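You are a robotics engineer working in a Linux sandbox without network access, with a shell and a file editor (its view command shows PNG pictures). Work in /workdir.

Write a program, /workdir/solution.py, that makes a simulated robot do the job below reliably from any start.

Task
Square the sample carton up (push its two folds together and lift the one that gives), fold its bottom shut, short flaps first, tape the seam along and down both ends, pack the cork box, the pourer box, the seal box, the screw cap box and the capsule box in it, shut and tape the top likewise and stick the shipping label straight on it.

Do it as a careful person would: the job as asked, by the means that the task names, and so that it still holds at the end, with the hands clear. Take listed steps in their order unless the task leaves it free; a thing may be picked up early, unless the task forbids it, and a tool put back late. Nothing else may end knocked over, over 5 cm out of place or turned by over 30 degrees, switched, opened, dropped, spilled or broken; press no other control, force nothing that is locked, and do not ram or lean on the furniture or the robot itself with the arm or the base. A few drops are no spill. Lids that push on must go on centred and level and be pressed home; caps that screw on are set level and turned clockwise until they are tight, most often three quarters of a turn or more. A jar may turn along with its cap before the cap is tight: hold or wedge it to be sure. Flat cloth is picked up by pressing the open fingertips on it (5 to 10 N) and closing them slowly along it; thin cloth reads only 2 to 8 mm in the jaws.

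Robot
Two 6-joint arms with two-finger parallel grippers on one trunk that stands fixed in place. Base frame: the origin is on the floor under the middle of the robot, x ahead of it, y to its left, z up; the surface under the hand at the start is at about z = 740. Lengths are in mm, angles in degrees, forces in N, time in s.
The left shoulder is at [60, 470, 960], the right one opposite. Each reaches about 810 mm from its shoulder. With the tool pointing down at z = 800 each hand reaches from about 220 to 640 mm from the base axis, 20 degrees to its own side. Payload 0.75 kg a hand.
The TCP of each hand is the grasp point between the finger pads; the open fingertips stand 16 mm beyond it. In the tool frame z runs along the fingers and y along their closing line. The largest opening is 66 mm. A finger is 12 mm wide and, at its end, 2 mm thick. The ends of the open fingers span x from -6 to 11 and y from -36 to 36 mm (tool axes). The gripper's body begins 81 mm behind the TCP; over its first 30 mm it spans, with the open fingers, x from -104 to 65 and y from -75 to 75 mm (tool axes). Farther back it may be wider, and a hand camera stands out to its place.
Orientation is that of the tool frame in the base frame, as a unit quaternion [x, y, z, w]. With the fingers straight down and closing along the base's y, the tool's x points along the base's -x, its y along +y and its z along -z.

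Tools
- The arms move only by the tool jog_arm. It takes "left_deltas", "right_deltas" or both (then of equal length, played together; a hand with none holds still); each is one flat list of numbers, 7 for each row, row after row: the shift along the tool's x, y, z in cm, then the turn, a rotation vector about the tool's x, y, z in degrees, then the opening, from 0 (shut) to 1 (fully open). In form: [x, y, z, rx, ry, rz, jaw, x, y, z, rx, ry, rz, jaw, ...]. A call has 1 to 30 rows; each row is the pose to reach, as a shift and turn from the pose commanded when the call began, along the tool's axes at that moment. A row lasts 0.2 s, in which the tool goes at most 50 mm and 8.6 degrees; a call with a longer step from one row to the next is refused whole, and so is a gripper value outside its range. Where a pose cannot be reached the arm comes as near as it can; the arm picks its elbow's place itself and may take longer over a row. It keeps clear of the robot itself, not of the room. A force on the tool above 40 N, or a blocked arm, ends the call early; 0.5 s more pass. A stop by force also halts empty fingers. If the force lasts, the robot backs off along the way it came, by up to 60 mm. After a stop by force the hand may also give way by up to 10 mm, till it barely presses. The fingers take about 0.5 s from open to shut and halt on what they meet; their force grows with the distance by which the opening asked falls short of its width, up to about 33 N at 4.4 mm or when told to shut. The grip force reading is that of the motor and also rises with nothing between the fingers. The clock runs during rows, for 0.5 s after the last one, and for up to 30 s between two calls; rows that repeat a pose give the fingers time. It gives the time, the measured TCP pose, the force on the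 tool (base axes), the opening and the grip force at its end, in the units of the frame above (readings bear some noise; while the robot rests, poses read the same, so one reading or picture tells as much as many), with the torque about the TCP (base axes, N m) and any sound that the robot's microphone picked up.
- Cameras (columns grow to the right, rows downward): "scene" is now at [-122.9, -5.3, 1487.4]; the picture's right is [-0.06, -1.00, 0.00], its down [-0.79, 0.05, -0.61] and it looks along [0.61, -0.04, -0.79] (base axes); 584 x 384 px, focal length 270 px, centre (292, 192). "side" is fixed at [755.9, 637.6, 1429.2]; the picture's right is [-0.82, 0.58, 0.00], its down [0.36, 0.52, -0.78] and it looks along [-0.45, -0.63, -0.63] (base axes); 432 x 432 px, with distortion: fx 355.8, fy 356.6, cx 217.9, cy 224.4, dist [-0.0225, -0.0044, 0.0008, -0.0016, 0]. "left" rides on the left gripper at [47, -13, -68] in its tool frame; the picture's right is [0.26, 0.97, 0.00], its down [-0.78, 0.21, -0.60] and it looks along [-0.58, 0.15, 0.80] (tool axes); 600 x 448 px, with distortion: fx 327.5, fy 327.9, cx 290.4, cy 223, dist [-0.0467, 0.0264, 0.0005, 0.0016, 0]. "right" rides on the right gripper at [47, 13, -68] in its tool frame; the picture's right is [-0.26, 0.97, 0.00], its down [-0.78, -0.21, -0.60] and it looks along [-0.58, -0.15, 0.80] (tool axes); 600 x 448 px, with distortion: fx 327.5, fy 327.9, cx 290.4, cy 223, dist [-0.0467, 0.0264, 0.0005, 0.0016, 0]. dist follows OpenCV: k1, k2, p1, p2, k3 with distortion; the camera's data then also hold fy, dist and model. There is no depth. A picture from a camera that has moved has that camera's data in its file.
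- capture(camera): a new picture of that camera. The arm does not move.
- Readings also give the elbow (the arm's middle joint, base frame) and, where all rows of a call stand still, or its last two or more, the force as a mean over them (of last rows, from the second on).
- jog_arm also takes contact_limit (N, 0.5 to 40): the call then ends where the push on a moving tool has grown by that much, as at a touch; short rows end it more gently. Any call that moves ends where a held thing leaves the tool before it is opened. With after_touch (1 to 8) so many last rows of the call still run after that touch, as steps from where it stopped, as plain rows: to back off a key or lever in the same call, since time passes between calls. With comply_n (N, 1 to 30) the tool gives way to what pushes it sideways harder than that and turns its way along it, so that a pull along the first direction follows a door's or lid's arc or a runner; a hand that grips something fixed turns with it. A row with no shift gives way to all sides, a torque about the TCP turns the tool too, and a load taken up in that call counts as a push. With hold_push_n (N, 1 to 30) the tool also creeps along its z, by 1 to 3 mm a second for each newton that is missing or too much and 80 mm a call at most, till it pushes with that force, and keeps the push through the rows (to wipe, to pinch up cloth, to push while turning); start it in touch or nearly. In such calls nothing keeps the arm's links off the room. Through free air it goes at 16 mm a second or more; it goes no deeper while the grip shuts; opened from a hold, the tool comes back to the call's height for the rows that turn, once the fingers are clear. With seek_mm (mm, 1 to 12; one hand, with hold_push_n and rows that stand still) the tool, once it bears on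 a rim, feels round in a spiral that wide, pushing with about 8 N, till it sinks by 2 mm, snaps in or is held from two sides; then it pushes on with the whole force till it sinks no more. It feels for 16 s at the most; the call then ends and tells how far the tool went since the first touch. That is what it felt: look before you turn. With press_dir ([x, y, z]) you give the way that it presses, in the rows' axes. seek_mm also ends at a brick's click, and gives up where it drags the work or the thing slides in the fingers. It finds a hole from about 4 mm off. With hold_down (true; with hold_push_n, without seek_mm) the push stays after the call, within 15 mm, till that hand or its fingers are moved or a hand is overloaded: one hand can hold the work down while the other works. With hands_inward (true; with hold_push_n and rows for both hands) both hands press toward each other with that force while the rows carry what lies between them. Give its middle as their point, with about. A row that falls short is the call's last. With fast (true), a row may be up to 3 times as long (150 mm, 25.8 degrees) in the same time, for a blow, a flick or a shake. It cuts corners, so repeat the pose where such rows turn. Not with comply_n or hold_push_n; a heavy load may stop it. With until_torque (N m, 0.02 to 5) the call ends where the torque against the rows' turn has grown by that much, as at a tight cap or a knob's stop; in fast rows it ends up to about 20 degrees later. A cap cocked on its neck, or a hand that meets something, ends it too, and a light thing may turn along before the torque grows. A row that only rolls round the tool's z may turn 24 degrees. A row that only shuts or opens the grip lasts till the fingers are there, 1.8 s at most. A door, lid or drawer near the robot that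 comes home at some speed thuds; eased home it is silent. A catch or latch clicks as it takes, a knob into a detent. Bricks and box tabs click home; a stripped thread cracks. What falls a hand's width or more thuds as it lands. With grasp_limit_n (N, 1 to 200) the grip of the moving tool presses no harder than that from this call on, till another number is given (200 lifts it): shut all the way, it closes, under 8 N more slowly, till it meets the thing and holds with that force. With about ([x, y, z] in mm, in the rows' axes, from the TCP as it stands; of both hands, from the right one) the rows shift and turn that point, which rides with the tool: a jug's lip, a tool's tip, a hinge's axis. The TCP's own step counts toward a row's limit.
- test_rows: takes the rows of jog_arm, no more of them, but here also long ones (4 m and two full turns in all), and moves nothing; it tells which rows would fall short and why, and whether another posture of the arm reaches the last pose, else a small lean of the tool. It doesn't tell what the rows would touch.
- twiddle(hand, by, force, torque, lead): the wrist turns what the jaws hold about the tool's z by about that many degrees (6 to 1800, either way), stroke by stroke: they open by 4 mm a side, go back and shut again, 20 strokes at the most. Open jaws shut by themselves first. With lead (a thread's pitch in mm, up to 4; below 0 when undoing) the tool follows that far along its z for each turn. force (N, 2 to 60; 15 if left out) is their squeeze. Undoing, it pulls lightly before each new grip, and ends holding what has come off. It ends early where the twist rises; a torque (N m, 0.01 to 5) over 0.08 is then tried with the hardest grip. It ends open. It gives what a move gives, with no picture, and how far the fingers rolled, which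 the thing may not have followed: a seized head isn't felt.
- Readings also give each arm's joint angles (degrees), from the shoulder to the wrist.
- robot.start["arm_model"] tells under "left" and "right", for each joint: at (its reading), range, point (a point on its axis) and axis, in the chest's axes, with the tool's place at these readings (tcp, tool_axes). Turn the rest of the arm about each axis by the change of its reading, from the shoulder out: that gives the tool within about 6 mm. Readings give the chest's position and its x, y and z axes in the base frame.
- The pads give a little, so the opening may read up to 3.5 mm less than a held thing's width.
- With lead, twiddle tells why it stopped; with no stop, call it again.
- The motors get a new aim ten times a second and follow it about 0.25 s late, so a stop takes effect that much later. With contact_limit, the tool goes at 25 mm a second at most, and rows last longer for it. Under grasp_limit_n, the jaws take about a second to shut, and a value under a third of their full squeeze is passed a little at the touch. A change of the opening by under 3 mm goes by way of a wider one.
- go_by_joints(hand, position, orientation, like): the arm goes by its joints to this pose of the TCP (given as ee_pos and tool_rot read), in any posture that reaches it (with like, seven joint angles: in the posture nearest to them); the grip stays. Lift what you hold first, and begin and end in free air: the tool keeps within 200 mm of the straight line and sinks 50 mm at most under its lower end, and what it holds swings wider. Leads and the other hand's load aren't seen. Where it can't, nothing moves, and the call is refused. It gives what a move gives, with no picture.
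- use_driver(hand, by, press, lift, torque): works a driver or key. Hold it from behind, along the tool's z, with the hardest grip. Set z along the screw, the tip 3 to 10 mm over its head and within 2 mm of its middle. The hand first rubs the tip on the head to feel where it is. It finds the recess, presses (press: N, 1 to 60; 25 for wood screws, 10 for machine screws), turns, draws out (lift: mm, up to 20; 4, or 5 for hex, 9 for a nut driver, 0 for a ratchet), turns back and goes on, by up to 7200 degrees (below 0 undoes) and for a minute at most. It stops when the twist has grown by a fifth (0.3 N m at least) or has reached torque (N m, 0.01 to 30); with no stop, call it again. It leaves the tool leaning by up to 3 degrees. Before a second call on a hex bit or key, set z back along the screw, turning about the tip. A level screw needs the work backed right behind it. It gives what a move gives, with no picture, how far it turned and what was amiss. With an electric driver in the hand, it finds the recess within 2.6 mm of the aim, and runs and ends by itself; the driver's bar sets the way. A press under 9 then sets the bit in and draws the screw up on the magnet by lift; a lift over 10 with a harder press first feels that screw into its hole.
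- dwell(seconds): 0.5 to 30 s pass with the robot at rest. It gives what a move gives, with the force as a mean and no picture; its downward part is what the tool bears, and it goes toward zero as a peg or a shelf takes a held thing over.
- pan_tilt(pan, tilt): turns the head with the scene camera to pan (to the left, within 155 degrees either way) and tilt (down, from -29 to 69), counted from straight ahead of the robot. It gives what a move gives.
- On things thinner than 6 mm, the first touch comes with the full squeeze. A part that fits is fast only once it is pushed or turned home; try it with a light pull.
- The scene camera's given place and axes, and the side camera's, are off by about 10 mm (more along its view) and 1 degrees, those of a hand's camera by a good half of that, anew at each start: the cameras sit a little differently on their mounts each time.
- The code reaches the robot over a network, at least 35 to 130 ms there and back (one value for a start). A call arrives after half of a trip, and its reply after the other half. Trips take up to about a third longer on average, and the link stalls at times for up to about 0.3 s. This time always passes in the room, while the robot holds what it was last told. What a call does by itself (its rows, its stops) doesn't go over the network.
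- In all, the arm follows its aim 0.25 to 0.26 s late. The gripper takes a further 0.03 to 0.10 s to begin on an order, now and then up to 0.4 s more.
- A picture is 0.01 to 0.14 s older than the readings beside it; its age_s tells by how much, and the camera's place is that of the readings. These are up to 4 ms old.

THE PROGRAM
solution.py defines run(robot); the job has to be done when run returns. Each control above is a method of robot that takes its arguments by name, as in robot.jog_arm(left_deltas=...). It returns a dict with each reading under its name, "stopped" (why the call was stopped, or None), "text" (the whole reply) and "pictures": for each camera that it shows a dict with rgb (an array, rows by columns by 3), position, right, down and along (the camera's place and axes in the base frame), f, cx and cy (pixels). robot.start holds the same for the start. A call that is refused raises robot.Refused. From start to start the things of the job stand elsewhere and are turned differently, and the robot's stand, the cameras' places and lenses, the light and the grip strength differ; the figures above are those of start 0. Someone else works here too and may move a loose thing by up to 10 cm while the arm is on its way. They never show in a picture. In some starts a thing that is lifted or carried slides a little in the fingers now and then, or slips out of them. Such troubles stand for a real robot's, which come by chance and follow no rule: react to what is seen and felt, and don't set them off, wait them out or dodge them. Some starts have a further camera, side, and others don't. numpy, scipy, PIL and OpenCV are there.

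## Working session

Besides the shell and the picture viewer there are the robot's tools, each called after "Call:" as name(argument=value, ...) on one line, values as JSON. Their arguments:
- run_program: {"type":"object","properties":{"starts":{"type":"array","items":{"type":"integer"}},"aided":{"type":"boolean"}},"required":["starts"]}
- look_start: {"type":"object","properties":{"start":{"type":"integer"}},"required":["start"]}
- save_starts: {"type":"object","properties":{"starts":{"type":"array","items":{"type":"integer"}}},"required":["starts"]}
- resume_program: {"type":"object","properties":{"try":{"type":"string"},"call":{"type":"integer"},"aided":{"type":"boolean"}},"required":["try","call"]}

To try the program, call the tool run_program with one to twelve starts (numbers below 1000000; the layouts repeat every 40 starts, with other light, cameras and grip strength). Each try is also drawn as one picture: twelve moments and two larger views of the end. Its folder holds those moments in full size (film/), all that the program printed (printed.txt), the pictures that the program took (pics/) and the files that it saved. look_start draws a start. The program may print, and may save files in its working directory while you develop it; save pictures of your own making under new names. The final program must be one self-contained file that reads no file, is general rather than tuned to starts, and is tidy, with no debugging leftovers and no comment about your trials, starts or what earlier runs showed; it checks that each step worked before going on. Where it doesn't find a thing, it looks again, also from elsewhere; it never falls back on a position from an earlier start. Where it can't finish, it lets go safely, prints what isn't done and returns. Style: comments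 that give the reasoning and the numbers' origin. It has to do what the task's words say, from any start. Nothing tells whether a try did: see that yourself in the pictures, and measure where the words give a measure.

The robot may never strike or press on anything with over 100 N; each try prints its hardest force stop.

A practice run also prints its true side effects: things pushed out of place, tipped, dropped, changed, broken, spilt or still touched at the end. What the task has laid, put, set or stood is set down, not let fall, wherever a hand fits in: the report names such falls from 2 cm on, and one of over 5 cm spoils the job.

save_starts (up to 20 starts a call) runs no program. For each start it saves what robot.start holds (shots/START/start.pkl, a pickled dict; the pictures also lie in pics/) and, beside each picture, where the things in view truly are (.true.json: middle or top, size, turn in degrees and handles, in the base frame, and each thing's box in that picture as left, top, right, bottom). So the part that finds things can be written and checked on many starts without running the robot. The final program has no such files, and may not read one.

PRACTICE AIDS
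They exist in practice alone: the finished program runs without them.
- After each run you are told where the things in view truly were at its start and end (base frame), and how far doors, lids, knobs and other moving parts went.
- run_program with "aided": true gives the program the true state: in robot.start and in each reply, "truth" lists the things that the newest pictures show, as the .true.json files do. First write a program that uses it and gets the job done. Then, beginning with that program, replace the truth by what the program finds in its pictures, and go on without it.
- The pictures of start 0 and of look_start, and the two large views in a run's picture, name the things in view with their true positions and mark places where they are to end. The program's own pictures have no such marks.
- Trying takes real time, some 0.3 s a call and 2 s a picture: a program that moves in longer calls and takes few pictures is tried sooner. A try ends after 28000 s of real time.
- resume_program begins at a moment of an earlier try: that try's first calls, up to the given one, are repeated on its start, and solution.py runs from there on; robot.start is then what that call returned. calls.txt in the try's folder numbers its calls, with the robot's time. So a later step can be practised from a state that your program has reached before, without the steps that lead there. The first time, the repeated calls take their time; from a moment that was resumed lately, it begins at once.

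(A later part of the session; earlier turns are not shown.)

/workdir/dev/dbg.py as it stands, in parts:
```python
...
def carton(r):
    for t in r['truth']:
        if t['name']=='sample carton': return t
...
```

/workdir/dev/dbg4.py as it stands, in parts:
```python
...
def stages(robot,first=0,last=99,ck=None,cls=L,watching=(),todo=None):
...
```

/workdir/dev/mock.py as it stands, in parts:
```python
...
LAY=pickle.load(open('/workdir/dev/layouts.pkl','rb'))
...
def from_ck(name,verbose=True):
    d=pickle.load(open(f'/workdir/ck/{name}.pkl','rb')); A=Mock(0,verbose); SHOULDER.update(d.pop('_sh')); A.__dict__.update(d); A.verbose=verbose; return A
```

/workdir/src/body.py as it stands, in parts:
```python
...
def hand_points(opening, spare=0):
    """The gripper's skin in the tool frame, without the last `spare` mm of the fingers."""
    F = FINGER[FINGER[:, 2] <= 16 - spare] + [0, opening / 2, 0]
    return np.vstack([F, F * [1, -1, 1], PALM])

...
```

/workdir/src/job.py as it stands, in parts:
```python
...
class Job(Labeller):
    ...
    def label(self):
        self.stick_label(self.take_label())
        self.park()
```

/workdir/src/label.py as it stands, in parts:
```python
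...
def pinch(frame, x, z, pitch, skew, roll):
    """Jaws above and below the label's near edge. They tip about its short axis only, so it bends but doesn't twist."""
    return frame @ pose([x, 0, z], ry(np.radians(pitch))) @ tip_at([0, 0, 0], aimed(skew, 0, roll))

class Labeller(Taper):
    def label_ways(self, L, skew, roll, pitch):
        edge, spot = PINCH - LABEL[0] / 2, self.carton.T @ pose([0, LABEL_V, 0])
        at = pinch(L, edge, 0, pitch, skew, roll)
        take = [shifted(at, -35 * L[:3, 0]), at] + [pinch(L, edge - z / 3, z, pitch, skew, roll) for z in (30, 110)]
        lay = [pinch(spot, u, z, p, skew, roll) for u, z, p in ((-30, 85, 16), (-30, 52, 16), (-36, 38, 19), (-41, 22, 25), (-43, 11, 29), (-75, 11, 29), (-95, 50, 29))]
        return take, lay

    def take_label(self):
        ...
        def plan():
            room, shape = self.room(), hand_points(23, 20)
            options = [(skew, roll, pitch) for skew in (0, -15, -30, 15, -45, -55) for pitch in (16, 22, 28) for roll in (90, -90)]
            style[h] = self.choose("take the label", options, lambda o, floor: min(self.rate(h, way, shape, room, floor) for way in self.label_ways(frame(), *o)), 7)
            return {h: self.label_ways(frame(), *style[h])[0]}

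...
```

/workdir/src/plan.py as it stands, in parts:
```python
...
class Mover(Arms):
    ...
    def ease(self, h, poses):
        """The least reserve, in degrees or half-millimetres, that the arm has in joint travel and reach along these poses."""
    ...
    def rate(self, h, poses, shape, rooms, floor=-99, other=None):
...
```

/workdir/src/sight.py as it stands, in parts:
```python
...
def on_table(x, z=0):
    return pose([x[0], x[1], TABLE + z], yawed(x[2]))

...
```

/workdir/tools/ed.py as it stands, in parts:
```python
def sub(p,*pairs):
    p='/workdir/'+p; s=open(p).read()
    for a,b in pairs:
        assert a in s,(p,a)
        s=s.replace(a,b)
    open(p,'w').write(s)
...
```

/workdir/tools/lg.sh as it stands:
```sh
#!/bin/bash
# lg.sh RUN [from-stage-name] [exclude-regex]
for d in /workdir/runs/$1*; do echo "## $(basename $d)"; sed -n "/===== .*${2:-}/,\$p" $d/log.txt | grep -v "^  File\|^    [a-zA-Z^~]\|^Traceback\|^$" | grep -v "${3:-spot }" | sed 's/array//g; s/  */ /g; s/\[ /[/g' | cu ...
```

```bash
cd /workdir && export OMP_NUM_THREADS=1 OPENBLAS_NUM_THREADS=1 && cat > tmp/l1.py <<'E'
import sys; sys.path[:0]=['/workdir/dev']
from mock import *
A=from_ck('083_start10_s13',False)
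print(A.where['label'],A.carton.x,A.carton.y,A.carton.yaw)
room,shape=A.room(),hand_points(23,20); L=on_table(A.where['label'],75)
for o in [(s,r,p) for s in (0,-15,-30,15,-45,-55) for p in (16,28) for r in (90,-90)]:
    t,l=A.label_ways(L,*o)
    print(o,[round(v) for v in (A.ease('left',t),A.rate('left',t,shape,room),A.ease('left',l),A.rate('left',l,shape,room))])
for n in range(40): print(n,np.round(LAY[n]['label']),end='; ')
E
python tmp/l1.py
```

```text
[604.7  71.4  36. ] 376.8339790642611 -196.90241672946422 -45.06331178393271
(0, 90, 16) [-76, -76, 18, -2]
(0, -90, 16) [-75, -75, 14, -2]
(0, 90, 28) [-75, -75, 18, -2]
(0, -90, 28) [-75, -75, 14, -2]
(-15, 90, 16) [-16, -16, 0, -4]
(-15, -90, 16) [-12, -12, -4, -4]
(-15, 90, 28) [-13, -13, 0, -4]
(-15, -90, 28) [-9, -9, -4, -4]
(-30, 90, 16) [6, -4, 15, -4]
(-30, -90, 16) [7, 3, 19, -4]
(-30, 90, 28) [11, 5, 15, -4]
(-30, -90, 28) [12, 4, 19, -4]
(15, 90, 16) [-81, -81, 17, -4]
(15, -90, 16) [-81, -81, -1, -4]
(15, 90, 28) [-81, -81, 17, -4]
(15, -90, 28) [-80, -80, -1, -4]
(-45, 90, 16) [12, 1, 2, -4]
(-45, -90, 16) [13, 2, 17, -4]
(-45, 90, 28) [17, -1, 2, -4]
(-45, -90, 28) [17, -1, 17, -4]
(-55, 90, 16) [14, 3, -4, -4]
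(-55, -90, 16) [15, 3, 10, -5]
(-55, 90, 28) [18, 1, -4, -4]
(-55, -90, 28) [18, 2, 10, -5]
0 [536. 148.  27.]; 1 [590. 129.   6.]; 2 [655. 110.   0.]; 3 [590.  54.  -2.]; 4 [631. 201.  -8.]; 5 [542. 199.  16.]; 6 [589.  26.  27.]; 7 [639.  82.  -1.]; 8 [605.  60.   0.]; 9 [582.  89.   6.]; 10 [603.  74.  36.]; 11 [617. 160.  -8.]; 12 [555. 110.   0.]; 13 [618.  39.   8.]; 14 [592.  99. -13.]; 15 [555.  10.   0.]; 16 [597.  56.  -2.]; 17 [590. 178. -12.]; 18 [551. -18. -10.]; 19 [617. 121. -18.]; 20 [555. 210.   0.]; 21 [628. 136. -13.]; 22 [660. 101.  -3.]; 23 [564.  85. -12.]; 24 [552. 169. -33.]; 25 [555.  60.   0.]; 26 [572. 122.  10.]; 27 [607. 177.  -1.]; 28 [573.  -3.  18.]; 29 [605. 160.   0.]; 30 [505.  60.   0.]; 31 [611. 138.  -6.]; 32 [625.  62.   5.]; 33 [655. 110.   0.]; 34 [648. 143.  11.]; 35 [566.  75.  10.]; 36 [633. 133.  26.]; 37 [586. 258.   1.]; 38 [605.  60.   0.]; 39 [627.  93. -38.]; 
```

```bash
cd /workdir && cat src/pack.py src/handle.py src/flaps.py
```

```text
from carry import *

FLOOR = CARD + 3.5
BOX_WEIGHT = 1.0
# u of the middle, v of the edge that lands first, side toward which the box lies from that edge, what it stands on, and the tilt that mostly suits.
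Slot = namedtuple("Slot", "u v side under tilt")
SLOTS = {"cork": Slot(55, -25, 1, None, 30), "pourer": Slot(55, -24, 1, "cork", 30), "seal": Slot(-48, 30, 1, None, 0),
         "screw cap": Slot(-50, -6, -1, None, 0), "capsule": Slot(-49, -7, -1, "screw cap", 0)}
# end: which way round; tilt along the box and lean across it; slack: how much wider than the box the jaws open.
Grip = namedtuple("Grip", "end tilt lean slack", defaults=(0, 17))

def grips(tilts, leans=(0,)):
    return [Grip(end, tilt, lean, slack) for lean in leans for slack in ((17, 10) if lean == 0 else (20,)) for tilt in tilts for end in (0, 1)]

ANY_GRIP = grips((0, 15, -15, 30, -30, 42, -42, 52, -52), (0, 12, -12, 22, -22))

def grip_on_box(name, tilt, lean=0):
    return pose([0, 0, BOXES[name][2] / 2 - 5 - abs(lean) / 4], rx(np.radians(lean)) @ aimed(0, 90 - tilt))

def jaw_for(name, slack):
    return min(1.0, (BOXES[name][1] + slack) / 66)

def pick_way(name, x, grip):
    T = on_table(x, BOXES[name][2] / 2) @ pose([0, 0, 0], yawed(180 * grip.end)) @ grip_on_box(name, grip.tilt, grip.lean)
    return [shifted(T, 55 * UP), shifted(T, 20 * UP), T]

def in_slot(C, name, roll, reverse):
    slot, (_, width, height) = SLOTS[name], BOXES[name]
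    edge = C.T @ pose([slot.u, slot.v, FLOOR + (BOXES[slot.under][2] if slot.under else 0) - C.rim], rx(np.radians(slot.side * roll)))
    return edge @ pose([0, slot.side * width / 2, height / 2], yawed(180 * reverse))

def slot_way(C, name, tilt, roll, reverse, lean):
    """From the slot up to above the flaps; on the way the hand leans by `lean` toward its own end of the carton, which spares reach."""
    T = shifted(in_slot(C, name, roll, reverse) @ grip_on_box(name, tilt), 3 * UP)
    rise = TABLE + UPRIGHT + FLAP + 55 + lean / 2 - T[2, 3]
    leans = -lean * np.array([0, 0, 0, 0, 0.15, 0.35, 0.55, 0.8, 1])
    return [shifted(swung(T, T[:3, 3], C.v, a), z * UP - 1.6 * a * C.u) for z, a in zip(np.linspace(0, rise, 9), leans)]

class Packer(Carrier):
    def slot_plan(self, name, C):
        """The reserve, the hand's tilt and its way into the box's slot. The walls are taken thick, so no point slips through them."""
        walls = [(C.hinge(k) @ pose([0, -25, FLAP - 100]), [LENGTH + 100, 50, 200]) for k in range(4)]
        room = Blocks(FIXED + walls + [(in_slot(C, n, 0, 0), BOXES[n]) for n in list(BOXES)[:list(BOXES).index(name)]])
        hand, best = hand_points(BOXES[name][1] + 8), (-2, None, None)
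        for tilt, reverse, lean, roll in product((0, 8, 26, 33, 40, -8), (0, 1), (0, 12, 24, 36), range(0, 33, 3)):
            way = slot_way(C, name, tilt, roll, reverse, lean)
            value = self.rate("left", way, hand, room, best[0] + 0.4)
            if value > best[0] + 0.4:
                box = skin([(inv(grip_on_box(name, tilt)), BOXES[name])], 35)
                value = min(value, *(room.distance(apply(T, box)) for T in way[1:]))
            if value > best[0] + 0.4:
                best = (value, tilt, way)
        return best

    def best_grip(self, h, name, x, options, room, enough=6):
        return best_of(options, lambda grip, floor: self.rate(h, pick_way(name, x, grip), hand_points(66 * jaw_for(name, grip.slack)), room, floor), enough)

    def holds(self, h, name):
        return abs(self.opening(h) - (BOXES[name][1] - 2)) < 4.5

    def pick(self, h, name, options):
        """Take the box with one of these grips and return that; None if the box has moved to where none will do, or didn't stay in the hand."""
        for _ in range(4):
            value, grip = self.best_grip(h, name, self.where[name], options, self.room([name]))
            if value < -1:
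                return None
            self.go(h, pick_way(name, self.where[name], grip)[0], jaw=jaw_for(name, grip.slack))
            self.settle(h, tol=1.5)
            off = self.spot(name, self.glance(h))
            if off is None:
                self.seek(name, h)
            elif off < 12:
                break
        else:
            return None
        way = pick_way(name, self.where[name], grip)
        self.note("pick " + name, grip, value)
        if not self.move(**{h: way}, step=14):
            self.grip(**{h: 0.0}, hold=4)
            if self.holds(h, name):
                self.held[h], self.load[h] = skin([(inv(grip_on_box(name, grip.tilt)), BOXES[name])], 30), (BOX_WEIGHT, np.zeros(3))
                if not self.move(**{h: way[0]}, step=20) and self.holds(h, name):
                    self.take(name)
                    return grip
        self.empty(h, jaw_for(name, 17))
        self.move(**{h: way[0]}, step=20)
        self.seek(name, h)

    def empty(self, h, jaw):
        self.held[h], self.load[h] = np.zeros((0, 3)), None
        self.grip(**{h: jaw}, hold=2)

    def release(self, h, name, way):
        """Lower the box along the way (given from its end), let go and come back."""
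        self.go(h, way[-1])
        self.settle(h, tol=1.5)
        self.watch("over")
        self.move(**{h: way[-2::-1]}, step=22)
        self.watch("down")
        self.empty(h, jaw_for(name, 8))
        self.move(**{h: way[1:]}, step=30)

    def pack(self, name):
        _, tilt, way = self.slot_plan(name, self.carton)
        options = grips([tilt + off for off in (0, -6, 6, -12, 12)])
        for _ in range(4):
            grip = self.pick("left", name, options)
            if grip:
                break
            self.stage(name)
        dip = BOXES[name][0] / 2 * sind(abs(grip.tilt - tilt))
        self.release("left", name, [shifted(T, dip * UP) for T in way])

    def free_spot(self, h, name, tilt):
        """Where this hand can set the box down, held at this tilt, so that the left hand can take it from there as it needs to. The left hand also keeps it out of the way."""
        room, final = self.room([name]), h == "left"
        later = self.room([name, "flat carton"], carton=self.packing.blocks()) if final else room
        taken = Blocks([block for other, blocks in self.things.items() if other != name for block in blocks])
        next_grips = grips([SLOTS[name].tilt] if final else [0, 20, -20])[:6 - 4 * final]

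        def rate(option, floor):
            x, own = option[0], bulk(name, option[0])
            outline = skin(own, 25)
            value = min(taken.distance(outline) - 12, self.inside_table(outline), Blocks(own).distance(self.keep_out) - 6 if final else 99)
            if value > max(floor, 0):
                value = min(value, self.best_grip(h, name, x, [option[1]], room)[0])
            if value > max(floor, 0):
                value = min(value, self.best_grip("left", name, x, next_grips, later, 10)[0])
            return value

        spots = sorted(product(range(200, 620, 20), range(100, 460, 20) if final else range(-100, 140, 20)),
                       key=lambda p: np.hypot(p[0] - 400, 1.5 * (p[1] - 400)) * final - p[1] * (not final))
        spots = [p for p in spots if min(taken.distance(np.array([[*p, TABLE + 10]])) - 33, self.inside_table(np.array(p)) - 21) > 0]
        return self.choose(f"set the {name} box aside", (((*p, yaw), Grip(0, tilt, 0, 8)) for p in spots for yaw in range(0, 360, 30)), rate, 9)

    def stage(self, name):
        """Set a box aside; where the left hand can't get it, the right one first hands it over by way of the table."""
        for _ in range(5):
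            room = self.room([name])
            values = {h: self.best_grip(h, name, self.where[name], ANY_GRIP, room)[0] for h in HANDS}
            h = "left" if values["left"] >= min(2, values["right"]) else "right"
            if h == "right":
                self.park("left")
            grip = self.pick(h, name, ANY_GRIP)
            if grip:
                x, down = self.free_spot(h, name, grip.tilt)
                self.release(h, name, [shifted(T, (1 + abs(grip.lean) / 4) * UP) for T in pick_way(name, x, down)[::-1]])
                self.put(name, x)
                if self.spot(name, self.glance(h)) is None:
                    self.seek(name, h)
                if h == "left":
                    return
                self.park(h)
        raise Stuck(f"the {name} box cannot be moved")

    def clear(self):
        """Set aside the boxes that lie where the carton or the hands have to go, the easiest to take first."""
        for _ in range(10):
            names = [name for name in BOXES if name in self.where and Blocks(self.things[name]).distance(self.keep_out) < 6]
            if not names:
                return
            self.stage(max(names, key=lambda name: min(6, self.best_grip("left", name, self.where[name], ANY_GRIP, self.room([name]))[0]) + self.where[name][1] / 1e3))
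        raise Stuck("there is no room for the boxes")
from flaps import *

def grip_on_gun(slant, at=-202, deep=7):
    return pose([at, -34, deep], tool([cosd(slant), 0, sind(slant)], ydir=[0, 1, 0]))

HUNG = np.array([35.5, -202, 7])
GUN_TAKEN, GUN_HUNG, GUN_WEIGHT = grip_on_gun(50), grip_on_gun(*HUNG), 3.0
GUN_PARTS = [Part((*CARDBOARD, "red", "yellow"), drum(-103, -61, 53.5, -24.5, 24.5)),
             Part(CARDBOARD, np.vstack([drum(0, 0, ROLLER, -24, 24), corners((-62, -60), (-30, -28), (-24, 24))]))]

def gun_over(C, u, z, lean, v=0):
    """The gun with its roller at (u, v, z) of the carton, on its way toward -u; lean 0 is nose down, above 0 the handle trails."""
    a, b = -cosd(lean) * UP - sind(lean) * C.u, sind(lean) * UP - cosd(lean) * C.u
    return pose(C.at(u, v, z), np.column_stack([a, b, np.cross(a, b)]))

Stage = namedtuple("Stage", "name free stops")
IN_AIR, ON_WALL, ON_TOP = np.ones(3), np.array([0, 1, 1]), np.array([1, 1, 0])

def tape_way(first, second):
    """The roller's way in stages. Each stop is (u, z, lean, rock, push along u, push upward); first and second are the leans on the two end walls."""
    top = lambda u, lean: Stage("top", ON_TOP, [(u, 14, lean, -3.5, -2.5, -8)])
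    return [Stage("near", IN_AIR, [(152, -55, first, 0, 0, 0)]),
            Stage("wall", ON_WALL, [(137, -55, first, 0, 0, 0), (136, -55, first, -4.5, -8, 0), (136, -40, first, -5, -8, 2)]),
            Stage("wall", ON_WALL, [(136, -12, first, -5, -8, 2)]),
            Stage("over", IN_AIR, [(136, 2, first, -4.5, -6, 2), (132, 16, first - 8, -3, -3, 2), (122, 24, 24, -3, -2.5, 1), (108, 24, 8, -3, -2.5, 0)]),
            Stage("top", ON_TOP, [(107, 14, 4, -3, -2.5, 0), (100, 14, 0, -3.5, -2.5, -8), (80, 14, 0, -3.5, -2.5, -8)]),
            top(40, 0), top(-15, 0), top(-65, -10), top(-112, -20),
            Stage("round", IN_AIR, [(-116, 14, -20, -3, -2.5, 0), (-122, 22, -35, -2, -2, 0), (-140, 14, -50, -2, -1.5, -1), (-146, -10, second, -2, 0, -2)]),
            Stage("wall", ON_WALL, [(-136, -12, second, -1, 0, -2), (-136, -16, second, 1, 8, -2), (-136, -35, second, 1, 8, -2)]),
            Stage("wall", ON_WALL, [(-136, -62, second, 1, 8, -2)]),
            Stage("cut", IN_AIR, [(-137, -62, second, 0, 0, 0), (-146, -62, -38, 0, 0, 0), (-200, -60, -33, 0, 0, 0), (-230, -30, -28, 0, 0, 0)])]

def steadying(C, u, azimuth, pitch, roll):
    return tip_at(C.at(u, 62, CARD / 2), aimed(C.yaw + azimuth, pitch, roll))

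class Taper(Folder):
    def take_gun(self):
        h, frame = "right", lambda: gun_frame(self.where["gun"])
        way = self.approach(lambda: {h: [shifted(frame() @ GUN_TAKEN, z * UP) for z in (60, 0, 110)]}, {h: 0.8}, frame, lambda views: self.follow("gun", h, views))[h]
        self.lead("the way to the gun", right=way[:2], step=12)
        self.grip(right=0.0, hold=5, opts=dict(grasp_limit_n=13))
        self.gun_home = self.where["gun"]
        self.take("gun")
        self.hang_gun(HUNG)
        self.lead("the gun", right=way[2], step=10)
        self.grip(right=0.0, hold=3, opts=dict(grasp_limit_n=200))

    def sight_gun(self, slide):
        """The left camera looks along the seam at the roller and the roll. That tells how the gun sits in the right hand, in which it may have slid so far."""
        view, T = self.view("left").behind([apply(B, cuboid(np.add(size, 3))) for B, size in self.carton.blocks()]), self.tcp("right")
        shape = lambda x: moved(swung(T @ inv(grip_on_gun(*x[:3])), T[:3, 3], self.carton.v, x[3]), GUN_PARTS)
        fit = refine([view], shape, [*self.hung, 0], np.array([4, slide, 3, 2.0]), (30, 12, 4, 2))
        self.note("gun in hand", fit.x.round(1), fit.support * 100)
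        if fit.support > 0.35:
            self.hang_gun(fit.x[:3])
        return fit.support > 0.35

    def put_gun_back(self):
        h, T = "right", gun_frame(self.gun_home) @ GUN_TAKEN
        self.go(h, shifted(T, 100 * UP), pace=0.8)
        self.lead("the table", right=shifted(T, 45 * UP), step=14)
        self.load[h] = (GUN_WEIGHT / 2, self.load[h][1])
        self.lead("the table", right=shifted(T, UP), step=8, hold=1)
        self.held[h], self.load[h], self.point[h] = np.zeros((0, 3)), None, np.array([0, 0, 16.0])
        self.grip(right=0.7)
        self.lead("the gun", right=shifted(T, 60 * UP), step=15)
        self.put("gun", self.gun_home)
        self.follow("gun", h, self.glance(h))

    def hang_gun(self, x):
        self.hung, g = x, grip_on_gun(*x)
        self.gun, self.held["right"] = g, apply(inv(g), skin(GUN, 30))
        self.load["right"], self.point["right"] = (GUN_WEIGHT, apply(inv(g), [-110, -50, 0])), inv(g)[:3, 3]

    def roll(self, stage):
        C = self.carton
        holds = [swung(self.gun, self.gun[:3, 3], UP, -rock) for *_, rock, _, _ in stage.stops]
        stops = [Stop(shifted(gun_over(C, u, z, lean), C.T[:3, :3] @ self.bias) @ g, along * C.u + up * UP) for (u, z, lean, _, along, up), g in zip(stage.stops, holds)]
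        self.lead("the tape", right=stops, step=8, deg=5)
        u, z = stage.stops[-1][:2]
        if stage.name in ("over", "top") and u > -30:
            self.sight_gun(0.3)
            holds[-1] = swung(self.gun, self.gun[:3, 3], UP, -stage.stops[-1][3])
        lag = ([u, 0, z] - apply(inv(C.T), (self.tcp("right") @ inv(holds[-1]))[:3, 3]))
        self.watch(f"{stage.name} {u} {z} lag {lag.round()} bias {self.bias.round()}")
        lag = lag * stage.free
        if np.linalg.norm(lag) > 28:
            raise Stuck("the tape gun's roller is caught")
        self.bias = self.bias + 0.8 * lag

    def steady(self):
        C, h = self.carton, "left"
        self.lead("the flap", left=[Stop(push=FREE), Stop(shifted(self.want(h), 25 * UP), jaw=0.0)], step=14)
        way = lambda o: [shifted(steadying(C, *o), z * UP) for z in (25, 3)]
        options = sorted(((-70, az, pitch, roll) for az in (-60, -50, -70) for pitch in (35, 45) for roll in (0, 180)),
                         key=lambda o: gap(way(o)[0], self.want(h))[1] > 120)
        above, on = way(self.choose("steady the carton", options, lambda o, floor: self.ease(h, way(o))))
        self.go(h, above)
        self.lead("the flap", left=[on, Stop(push=-10 * UP)], step=12)

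    def tape(self):
        way = tape_way(45, -58)
        self.go("right", gun_over(self.carton, 125, 45, 20) @ self.gun, pace=0.8)
        if not self.sight_gun(6):
            raise Stuck("the tape gun hangs askew")
        self.lead("the tape gun", right=[gun_over(self.carton, *stop) @ self.gun for stop in ((165, 20, 35), (165, -45, 45))], step=20)
        self.bias = np.zeros(3)
        for i, stage in enumerate(way):
            if i == 7:
                self.steady()
            self.roll(stage)

    def bare_stretches(self):
        """Look at the seam and both end walls; returns the names of those that show bare card where the tape belongs."""
        C, across = self.carton, np.r_[-8:9:4, -62:-44:4, 46:63:4]
        views = [self.peek(h, C.at(90 * SIDE[h], 0, -20), (250, 400), (SIDE[h] * C.u, UP)) for h in HANDS] + [self.view("scene")]
        self.follow_carton(views)
        C, bare = self.carton, []
        faces = {"seam": (UP, [(u, CARD / 2) for u in range(-110, 111, 10)]),
                 **{h + " end": (SIDE[h] * C.u, [(SIDE[h] * (LENGTH + CARD) / 2, z) for z in range(-12, -70, -7)]) for h in HANDS}}
        for name, (normal, stations) in faces.items():
            P, excess = np.array([[C.at(u, v, z) for v in across] for u, z in stations]), np.full(len(stations), -1.0)
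            for view in views:
                col, row, inside = view.pixels(P)
                seen, warmth = inside & (view.kind[row, col] > 0), view.warmth[row, col]
                if unit(view.T[:3, 3] - P.mean((0, 1))) @ normal > 0.25:
                    for k in np.flatnonzero(seen[:, :5].all(1) & (seen[:, 5:].sum(1) > 4)):
                        excess[k] = max(excess[k], np.median(warmth[k, :5]) - np.median(warmth[k, 5:][seen[k, 5:]]))
            self.note("tape " + name, (100 * excess).astype(int).tolist(), None)
            if np.count_nonzero(np.abs(excess[:5 if "end" in name else None]) < 0.18) > 1:
                bare.append(name)
        return bare
from square import *

SPRUNG = (87, 87, 48, 48)
FINGER_U, FINGER_PITCH = 96.0, 49.0
TURNED, SLACK = 52.0, 21.0

def fingers_inward(C, h, over, pitch=FINGER_PITCH, roll=0):
    return turn(C.u, roll) @ aimed(C.yaw - C.skew + 90 + 90 * SIDE[h], pitch, 180 * over)

def on_short_flap(C, h, over, angle, r, v, off=0, pitch=FINGER_PITCH):
    """The open fingertips on the short flap at this hand's end, r from its crease; the middle between them is at v."""
    x = np.interp(angle - pitch, [-15, 15], [9, -4] if over else [-4, 9])
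    torque = np.interp(angle, [0, 12, 90], [0, 50, 105]) * (off == 0)
    return Stop(tip_at(C.on_flap(SIDE[h] > 0, angle, r, v, off), fingers_inward(C, h, over, pitch), x), (-SIDE[h] * cosd(angle) * C.u - sind(angle) * UP) * torque / r, 1.0)

def tucking_way(C, h, over):
    """Both open fingertips push the short flap in: one near its middle, one toward the corner that is still a little sharp."""
    def at(angle, off=0):
        D = C.placed(C.x, C.y, C.yaw, np.interp(angle, [0, 20], [C.skew, 0]))
        return on_short_flap(D, h, over, angle, np.interp(angle, [0, 90], [56, 43]), 20 * SIDE[h], off, 37)

    return [at(0, 35), at(0, 8)] + [at(angle) for angle in np.linspace(0, 100, 11)] + [at(80), at(55, 1), at(35, 25)]

def on_long_flap(C, h, side, over, angle, r=53.5, off=0, u=FINGER_U):
    """The left hand's outer fingertip on the long flap on this side, or the right hand's shut ones, which lean outward to clear it."""
    R, jaw = (fingers_inward(C, h, over), 1.0) if h == "left" else (fingers_inward(C, h, over, 58, -14 * side), 0.0)
    T = tip_at(C.on_flap(2 + (side > 0), angle, r, SIDE[h] * u, off), R, x=-4 if over else 9, y=(35 * jaw - 2) * np.sign(side * C.v @ R[:, 1]))
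    return Stop(T, (-side * cosd(angle) * C.v - sind(angle) * UP) * (0.5 + angle / 30) * (off == 0), jaw)

def flap_way(C, h, side, over):
    """The jaws come astride the long flap on this side and the inner finger folds the short flap down. They clamp the long flap and turn it in,
    bring it back to where it is slack, and then push it shut."""
    C, rest = C.folded(), max(C.flaps[SIDE[h] > 0] - 10, 0)
    short = lambda angle, off=0: on_short_flap(C, h, over, angle, np.interp(angle, [0, 80], [48, LENGTH / 2 - FINGER_U]), side * WIDTH / 2, off)
    turned = lambda angle: swung(short(91).pose, C.at(0, side * WIDTH / 2, 0), C.u, side * angle)
    long = lambda *at, **kw: on_long_flap(C, h, side, over, *at, **kw)
    if h == "left":
        out, u = [long(SLACK, 28, 24), long(SLACK, off=12)], FINGER_U
    else:
        out, u = [Stop(shifted(turned(SLACK), 48 * C.u + 6 * UP)), long(SLACK, off=22, u=145), long(SLACK, off=16, u=50)], 50
    return dict(short=[Stop(shifted(short(rest, 12).pose, (28 + rest / 3) * SIDE[h] * C.u + 15 * UP)), short(rest, 12)] + [short(a) for a in np.linspace(rest, 91, 10)],
                turn=[Stop(turned(a)) for a in np.linspace(0, TURNED, 4)[1:]],
                out=[Stop(turned(SLACK), FREE), Stop(turned(SLACK), jaw=1.0 if h == "left" else 0.4)] + out,
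                long=[long(a, u=u) for a in np.linspace(SLACK, 90, 8)])

def pressing_way(C):
    """The left hand comes down astride the seam, a fingertip on each long flap. Its camera hangs below and so looks along the seam."""
    on = on_long_flap(C.folded(), "left", 1, 0, 90).pose
    return [Stop(shifted(on, z * UP - back * C.u), -force * UP, 1.0) for back, z, force in ((25, 75, 0), (0, 58, 0), (0, 40, 1), (0, 0, 6), (0, 0, 10))]

class Folder(Squarer):
    def best_flap_style(self, C, h, side, room):
        """The left hand works on this side of the seam and clamps its long flap, the right one on the other."""
        poses = lambda style: [stop.pose for part in flap_way(C, h, *style).values() for stop in part]
        return best_of([(-SIDE[h] * side, over) for over in (0, 1)], lambda style, floor: self.rate(h, poses(style), hand_points(66), room, floor))

    def lagging(self, *hands):
        return max(gap(self.tcp(h), self.want(h))[0] for h in hands)

    def best_tuck(self, C, h, room):
        return best_of((0, 1), lambda over, floor: self.rate(h, poses_of(tucking_way(C, h, over)), hand_points(66), room, floor))

    def tuck(self):
        plan = lambda: {h: tucking_way(self.carton, h, self.best_tuck(self.carton, h, self.room(["carton"]))[1]) for h in HANDS}
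        self.approach(plan, dict(left=1.0, right=1.0), lambda: self.carton.T, self.follow_carton)
        way = plan()
        for part in (slice(0, 5), slice(5, 9), slice(9, 13), slice(13, None)):
            self.lead("a short flap", **{h: way[h][part] for h in HANDS}, step=7)
            self.watch("tuck")
        self.place(self.carton.folded(52, 52, 0, 0))
        self.follow_carton(self.glance(*HANDS))

    def fold_flaps(self):
        # The hands press on the two corners that are still a little sharp, which squares the carton; overturning swaps them.
        side, style = 1 if self.carton.rim == UPRIGHT else -1, {}

        def plan():
            for h in HANDS:
                style[h] = self.best_flap_style(self.carton, h, side, self.room(["carton"]))[1]
            return {h: flap_way(self.carton, h, *style[h])["short"][:1] for h in HANDS}

        self.approach(plan, dict(left=1.0, right=1.0), lambda: self.carton.T, self.follow_carton)
        C, way = self.carton.folded(), {h: flap_way(self.carton, h, *style[h]) for h in HANDS}
        self.lead("a short flap", **{h: way[h]["short"] for h in HANDS}, step=7)
        self.watch("down")
        self.settle(*HANDS, tol=2)
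        self.watch("settled")
        self.lead("a long flap", **{h: Stop(jaw=0.0) for h in HANDS}, hold=2)
        self.watch("clamped")
        self.lead("a long flap", **{h: way[h]["turn"] for h in HANDS}, deg=5)
        self.watch("turned")
        for h in ("right", "left"):
            self.lead("a long flap", **{h: way[h]["out"][:2]}, deg=5, hold=1)
            self.watch("opened")
            self.trim[h] = np.zeros(6)
            self.lead("a long flap", **{h: way[h]["out"][2:] + way[h]["long"][:4]}, step=12)
            self.watch("50")
            if self.lagging(h) > 18:
                raise Stuck("the flaps jam")
            self.lead("a long flap", **{h: way[h]["long"][4:] + [Stop(push=-10 * UP)]}, step=7)
            self.watch("90")
        self.lead("a long flap", right=[Stop(push=FREE), shifted(self.want("right"), 90 * UP + 40 * C.u)], step=20)
        self.watch("off")
        self.place(C.folded(90, 90, 90, 90))

    def press_shut(self):
        plan = lambda: {"left": pressing_way(self.carton)}
        self.lead("the long flaps", **self.approach(plan, dict(left=1.0), lambda: self.carton.T, self.follow_carton), step=8)
        self.place(self.carton.folded(90, 90, 90, 90))
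        self.watch("pressed")

    def unhand(self, *flaps):
        """Take the left hand off the flaps, which are then expected to stand like this."""
        self.lead("the flaps", left=[Stop(push=FREE), shifted(self.want("left"), 90 * UP)], step=14)
        self.place(self.carton.folded(*flaps))
        self.follow_carton(self.glance(*HANDS))
```

```bash
cd /workdir && export OMP_NUM_THREADS=1 OPENBLAS_NUM_THREADS=1 && cat tools/ed.py && python - <<'E'
import sys; sys.path.insert(0,'tools')
from ed import *
sub('src/label.py',("""            room, shape = self.room(), hand_points(23, 20)
""","""            room, shapes = self.room(), (hand_points(23, 20), hand_points(10, 20))
"""),("min(self.rate(h, way, shape, room, floor) for way in self.label_ways(frame(), *o)), 7)","min(self.rate(h, way, shape, room, floor) for way, shape in zip(self.label_ways(frame(), *o), shapes)), 7)"))
E
cat > tmp/l1.py <<'E'
import sys; sys.path[:0]=['/workdir/dev']
from mock import *
A=from_ck('083_start10_s13',False)
opts=[(skew, roll, pitch) for skew in (0, -15, -30, 15, -45, -55) for pitch in (16, 22, 28) for roll in (90, -90)]
for n in range(40):
    A.put('label',LAY[n]['label']); room=A.room(); L=on_table(A.where['label'],75)
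    res=[]
    for o in opts:
        t,l=A.label_ways(L,*o)
        v=(A.ease('left',t),A.rate('left',t,hand_points(23,20),room),A.ease('left',l),A.rate('left',l,hand_points(10,20),room))
        res.append((min(v),o,[round(x) for x in v]))
    print(n,np.round(LAY[n]['label']),max(res)[1:])
E
python tmp/l1.py; grep -n "889.8\|890.0" runs/083_start10/calls.txt | head; tail -3 runs/083_start10/calls.txt
```

```text
def sub(p,*pairs):
    p='/workdir/'+p; s=open(p).read()
    for a,b in pairs:
        assert a in s,(p,a)
        s=s.replace(a,b)
    open(p,'w').write(s)
def between(p,a,b,new):
    p='/workdir/'+p; s=open(p).read(); i=s.index(a); j=s.index(b,i+1) if b else len(s); open(p,'w').write(s[:i]+new+s[j:])
0 [536. 148.  27.] ((0, -90, 28), [19, 14, 14, 4])
1 [590. 129.   6.] ((0, -90, 28), [18, 14, 14, 4])
2 [655. 110.   0.] ((0, -90, 28), [9, 9, 14, 4])
3 [590.  54.  -2.] ((0, -90, 28), [11, 11, 14, 4])
4 [631. 201.  -8.] ((0, -90, 28), [24, 14, 14, 4])
5 [542. 199.  16.] ((0, -90, 28), [26, 14, 14, 4])
6 [589.  26.  27.] ((-30, 90, 28), [12, 5, 15, -3])
7 [639.  82.  -1.] ((0, -90, 28), [8, 8, 14, 4])
8 [605.  60.   0.] ((0, -90, 28), [9, 9, 14, 4])
9 [582.  89.   6.] ((0, -90, 28), [14, 14, 14, 4])
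10 [603.  74.  36.] ((-30, 90, 28), [12, 5, 15, -3])
11 [617. 160.  -8.] ((0, -90, 28), [27, 14, 14, 4])
12 [555. 110.   0.] ((0, -90, 28), [21, 14, 14, 4])
13 [618.  39.   8.] ((0, -90, 22), [5, 5, 14, 4])
14 [592.  99. -13.] ((0, -90, 28), [24, 14, 14, 4])
15 [555.  10.   0.] ((0, -90, 28), [8, 7, 14, 4])
16 [597.  56.  -2.] ((0, -90, 28), [10, 10, 14, 4])
17 [590. 178. -12.] ((0, -90, 28), [25, 14, 14, 4])
18 [551. -18. -10.] ((0, -90, 28), [8, 3, 14, 4])
19 [617. 121. -18.] ((0, -90, 28), [19, 14, 14, 4])
20 [555. 210.   0.] ((0, -90, 28), [33, 14, 14, 4])
21 [628. 136. -13.] ((0, -90, 28), [23, 14, 14, 4])
22 [660. 101.  -3.] ((0, -90, 28), [8, 8, 14, 4])
23 [564.  85. -12.] ((0, -90, 28), [24, 14, 14, 4])
24 [552. 169. -33.] ((0, -90, 28), [0, 0, 14, 4])
25 [555.  60.   0.] ((0, -90, 28), [15, 14, 14, 4])
26 [572. 122.  10.] ((0, -90, 28), [17, 14, 14, 4])
27 [607. 177.  -1.] ((0, -90, 28), [25, 14, 14, 4])
28 [573.  -3.  18.] ((-15, 90, 28), [6, -3, 0, -2])
29 [605. 160.   0.] ((0, -90, 28), [22, 14, 14, 4])
30 [505.  60.   0.] ((0, -90, 28), [20, 14, 14, 4])
31 [611. 138.  -6.] ((0, -90, 28), [22, 14, 14, 4])
32 [625.  62.   5.] ((0, -90, 28), [5, 5, 14, 4])
33 [655. 110.   0.] ((0, -90, 28), [9, 9, 14, 4])
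34 [648. 143.  11.] ((0, -90, 28), [10, 10, 14, 4])
35 [566.  75.  10.] ((0, -90, 28), [12, 12, 14, 4])
36 [633. 133.  26.] ((0, -90, 28), [4, 4, 14, 4])
37 [586. 258.   1.] ((0, -90, 28), [34, 14, 14, 4])
38 [605.  60.   0.] ((0, -90, 28), [9, 9, 14, 4])
39 [627.  93. -38.] ((0, -90, 28), [8, 8, 14, 4])
536:536 889.8 s jog_arm
537:537 889.8 s capture
536 889.8 s jog_arm
537 889.8 s capture
538 889.9 s capture
```

```bash
cd /workdir && python - <<'E'
import sys; sys.path.insert(0,'tools')
from ed import *
sub('src/label.py',("lay = [pinch(spot, u, z, p, skew, roll) for","lay = [pinch(spot, u, z + abs(skew) / 10, p + abs(skew) / 8, skew, roll) for"))
E
export OMP_NUM_THREADS=1 OPENBLAS_NUM_THREADS=1; sed -i 's/for n in range(40):/for n in (6,10,24,28,36):/' tmp/l1.py; python tmp/l1.py
cat > solution.py <<'E'
import sys; sys.path.insert(0,'/workdir/dev')
from dbg4 import *
def run(robot): stages(robot,14,14,'083_start10_s13',watching=('all',))
E
```

```text
6 [589.  26.  27.] ((-30, -90, 28), [13, 4, 17, 3])
10 [603.  74.  36.] ((-30, -90, 28), [12, 4, 17, 3])
24 [552. 169. -33.] ((-30, -90, 28), [31, 4, 17, 3])
28 [573.  -3.  18.] ((-30, -90, 28), [15, 4, 17, 3])
36 [633. 133.  26.] ((0, -90, 28), [4, 4, 14, 4])
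```

Call:
resume_program(try="083_start10", call=538, aided=true)

```text
start 10: the program ran to its end; ended at 973 s after 37 calls; force stops 0; side effects: sample label is still touched; sample carton left is still touched; picture: runs/084_start10/film.png
truly, at the start (base frame, mm): sample carton middle [414.0, -164.0, 742.0], turned -87.0 degrees; cork box middle [443.0, 165.0, 759.0], turned -163.0 degrees; sample carton inside top [369.0, -167.0, 828.0], turned -87.0 degrees; pourer box middle [429.0, 56.0, 760.0], turned -40.0 degrees; seal box middle [549.0, 268.0, 757.0], turned 93.0 degrees; screw cap box middle [306.0, 205.0, 758.0], turned 39.0 degrees; capsule box middle [380.0, 312.0, 760.0], turned 1.0 degrees; shipping label middle [603.0, 74.0, 815.0], turned -54.0 degrees; label feeder middle [624.0, 89.0, 777.0], turned -54.0 degrees; sample carton left bottom flap middle [322.0, -134.0, 749.0], turned to 0.0 degrees (shut 90.0, open 0.0); sample carton front bottom flap middle [320.0, -170.0, 742.0], turned to 0.0 degrees (shut 90.0, open 0.0); sample carton left wall middle [412.0, -129.0, 749.0], turned to 2.0 degrees (shut 90.0, open 0.0); sample carton left top flap middle [502.0, -124.0, 749.0], turned to 0.0 degrees (shut 90.0, open 0.0); sample carton back bottom flap middle [330.0, -339.0, 752.0], turned to 0.0 degrees (shut 90.0, open 0.0); sample carton front top flap middle [508.0, -159.0, 742.0], turned to 0.0 degrees (shut 90.0, open 0.0); sample carton back wall middle [423.0, -334.0, 752.0], turned to 178.0 degrees (shut 90.0, open 0.0)
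truly, at the end (base frame, mm): sample carton inside top [321.0, -104.0, 748.0], turned -37.0 degrees; pourer box middle [398.0, -102.0, 805.0], turned 142.0 degrees; seal box middle [322.0, -26.0, 764.0], turned -38.0 degrees; screw cap box middle [291.0, -65.0, 765.0], turned -38.0 degrees; capsule box middle [319.0, -29.0, 801.0], turned -38.0 degrees; shipping label middle [314.0, 693.0, 1118.0], turned -145.0 degrees; clamp disc middle [325.0, 815.0, 750.0], turned -90.0 degrees
truly, parts that move: sample carton left bottom flap turns from 90 (shut) to 0 (open) degrees: 0 at the start, 0 to 90 on the way, 89.7 at the end; sample carton front bottom flap turns from 90 (shut) to 0 (open) degrees: 0 at the start, 0 to 90.3 on the way, 89.9 at the end; sample carton left wall turns from 90 (shut) to 0 (open) degrees: 2 at the start, 2 to 89.9 on the way, 89.2 at the end; sample carton left top flap turns from 90 (shut) to 0 (open) degrees: 0 at the start, 0 to 94.5 on the way, 89.7 at the end; sample carton back bottom flap turns from 90 (shut) to 0 (open) degrees: 0 at the start, 0 to 90.3 on the way, 89.9 at the end; sample carton front top flap turns from 90 (shut) to 0 (open) degrees: 0 at the start, -0.3 to 90.3 on the way, 89.3 at the end; sample carton back wall turns from 90 (shut) to 0 (open) degrees: 178 at the start, 90.1 to 178 on the way, 90.8 at the end; sample carton right wall turns from 90 (shut) to 0 (open) degrees: 89.9 at the start, 89.2 to 89.9 on the way, 89.2 at the end
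```

```bash
cd /workdir && W=220 tools/lg.sh 084_start10; ls runs/084_start10/film runs/084_start10/pics | tail -30
```

```text
## 084_start10
534 ===== 14 label t 889.0 cpu 1
534 v-1 take the label (-30, -90, 16) 2.6
535 REPLY None ['the left wrist leant on something, up to 13 N']
536 REPLY None ['the left wrist leant on something, up to 21 N']
537 REPLY None ['the left wrist leant on something, up to 28 N']
538 REPLY None ['the left wrist leant on something, up to 32 N', 'hardest press of base, trunk or arm so far: 32 N']
541 REPLY None ['the left wrist leant on something, up to 32 N', 'hardest press of base, trunk or arm so far: 32 N']
542 REPLY None ['the left forearm leant on something, up to 23 N', 'hardest press of base, trunk or arm so far: 32 N']
543 REPLY None ['the left forearm leant on something, up to 14 N', 'hardest press of base, trunk or arm so far: 32 N']
544 REPLY None ['the left forearm leant on something, up to 17 N', 'hardest press of base, trunk or arm so far: 32 N']
545 REPLY None ['the left forearm leant on something, up to 14 N', 'hardest press of base, trunk or arm so far: 32 N']
546 REPLY None ['hardest press of base, trunk or arm so far: 32 N']
547 REPLY None ['hardest press of base, trunk or arm so far: 32 N']
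548 REPLY None ['hardest press of base, trunk or arm so far: 32 N']
549 REPLY None ['hardest press of base, trunk or arm so far: 32 N']
550 REPLY None ['hardest press of base, trunk or arm so far: 32 N']
551 REPLY None ['hardest press of base, trunk or arm so far: 32 N']
552 REPLY None ['hardest press of base, trunk or arm so far: 32 N']
553 watch laid lF[1,-4,-4][5,-1,16] rF[-26,20,-7][67,-61,48] c[322, -106, 793] yaw -37.7 tilt 0.1 th 89.2 [90, 0, 89, 89]
553 v2 press the label (160, 55, 0) 16.7
554 REPLY None ['hardest press of base, trunk or arm so far: 32 N']
555 REPLY None ['hardest press of base, trunk or arm so far: 32 N']
556 REPLY None ['hardest press of base, trunk or arm so far: 32 N']
557 REPLY None ['hardest press of base, trunk or arm so far: 32 N']
558 REPLY None ['hardest press of base, trunk or arm so far: 32 N']
559 REPLY None ['hardest press of base, trunk or arm so far: 32 N']
560 REPLY None ['hardest press of base, trunk or arm so far: 32 N']
561 REPLY None ['hardest press of base, trunk or arm so far: 32 N']
562 REPLY None ['hardest press of base, trunk or arm so far: 32 N']
563 REPLY None ['hardest press of base, trunk or arm so far: 32 N']
564 REPLY None ['hardest press of base, trunk or arm so far: 32 N']
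565 REPLY None ['hardest press of base, trunk or arm so far: 32 N']
566 REPLY None ['hardest press of base, trunk or arm so far: 32 N']
567 REPLY None ['hardest press of base, trunk or arm so far: 32 N']
568 REPLY None ['hardest press of base, trunk or arm so far: 32 N']
569 REPLY None ['hardest press of base, trunk or arm so far: 32 N']
runs/084_start10/film:
00_378s.png
01_421s.png
02_445s.png
03_507s.png
04_564s.png
05_628s.png
06_661s.png
07_738s.png
08_819s.png
09_889s.png
10_898s.png
11_973s.png

runs/084_start10/pics:
591_scene.json
591_scene.png
592_left.json
592_left.png
593_right.json
593_right.png
598_scene.json
598_scene.png
599_left.json
599_left.png
612_scene.json
612_scene.png
```

View /workdir/runs/084_start10/film.png

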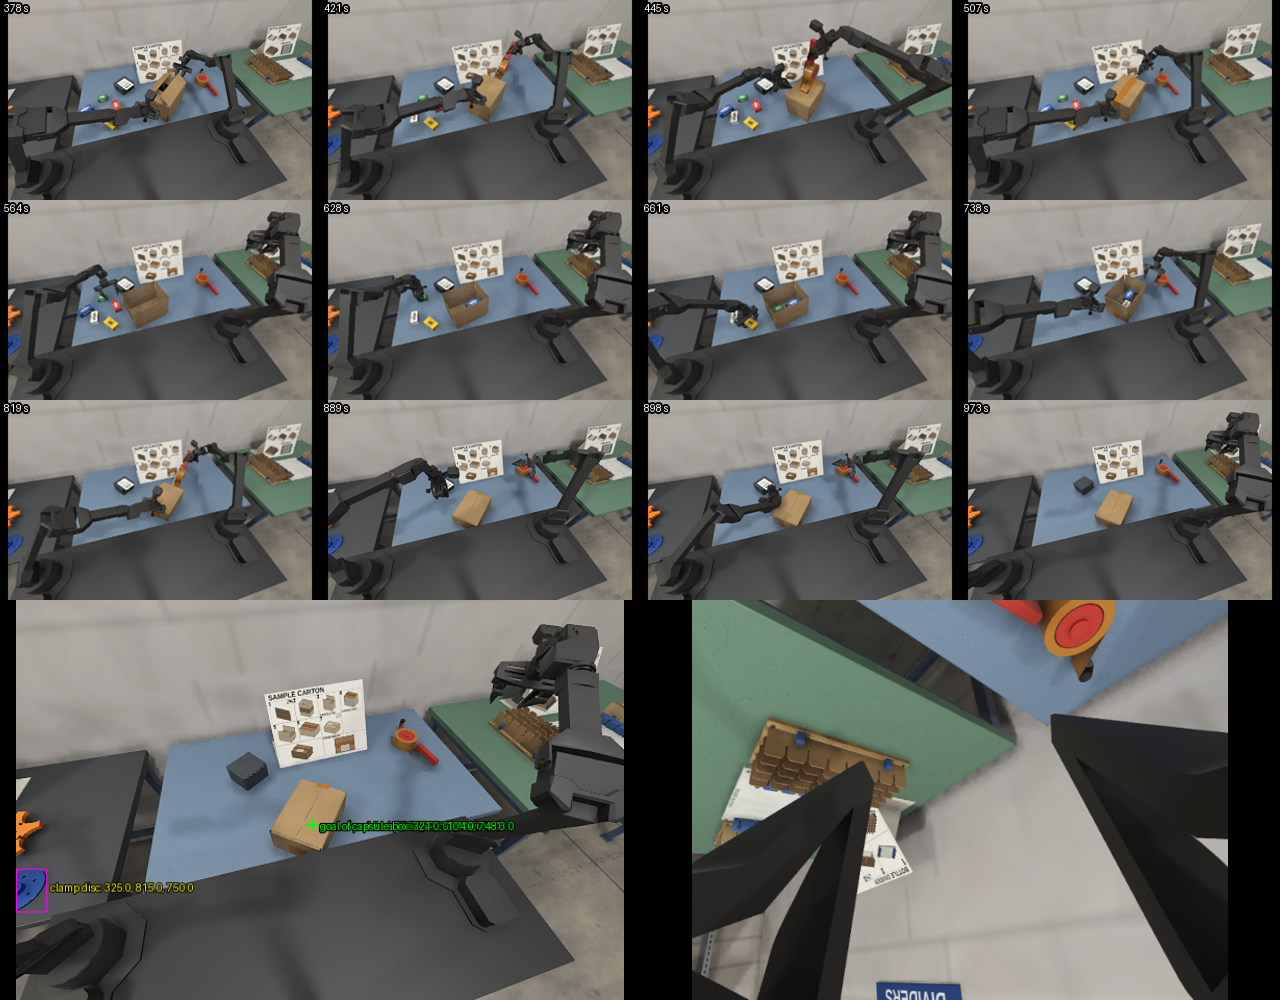

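View /workdir/runs/083_start10/film.png

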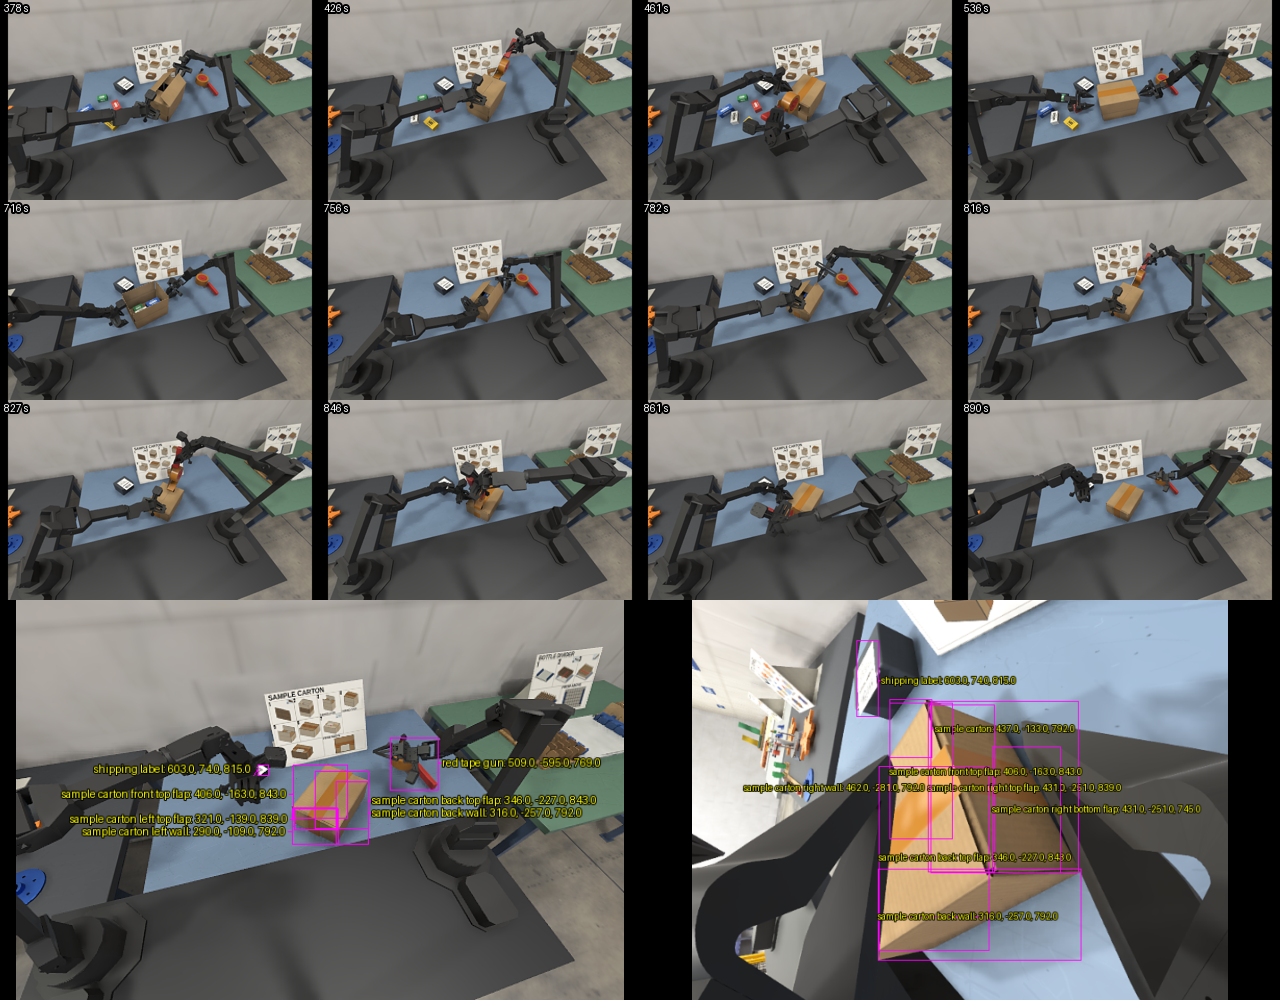

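```bash
cd /workdir && diff <(head -540 runs/083_start10/calls.txt) <(head -540 runs/084_start10/calls.txt) | head -20; cat runs/084_start10/printed.txt | head; ls runs/084_start10
```

```text
302,538c302,540
< 302 483.5 s jog_arm
< 303 485.4 s jog_arm
< 304 486.8 s jog_arm
< 305 488.2 s jog_arm
< 306 488.3 s capture
< 307 488.4 s capture
< 308 491.3 s jog_arm
< 309 491.4 s capture
< 310 491.4 s capture
< 311 491.5 s capture
< 312 494.1 s jog_arm
< 313 494.1 s capture
< 314 496.8 s jog_arm
< 315 496.9 s capture
< 316 497.0 s capture
< 317 500.3 s jog_arm
< 318 506.9 s jog_arm
< 319 509.1 s jog_arm
< 320 510.1 s jog_arm
calls.txt
ck.txt
film
film.png
log.txt
pics
printed.txt
solution.py
view_000.pkl
view_001.pkl
view_002.pkl
```

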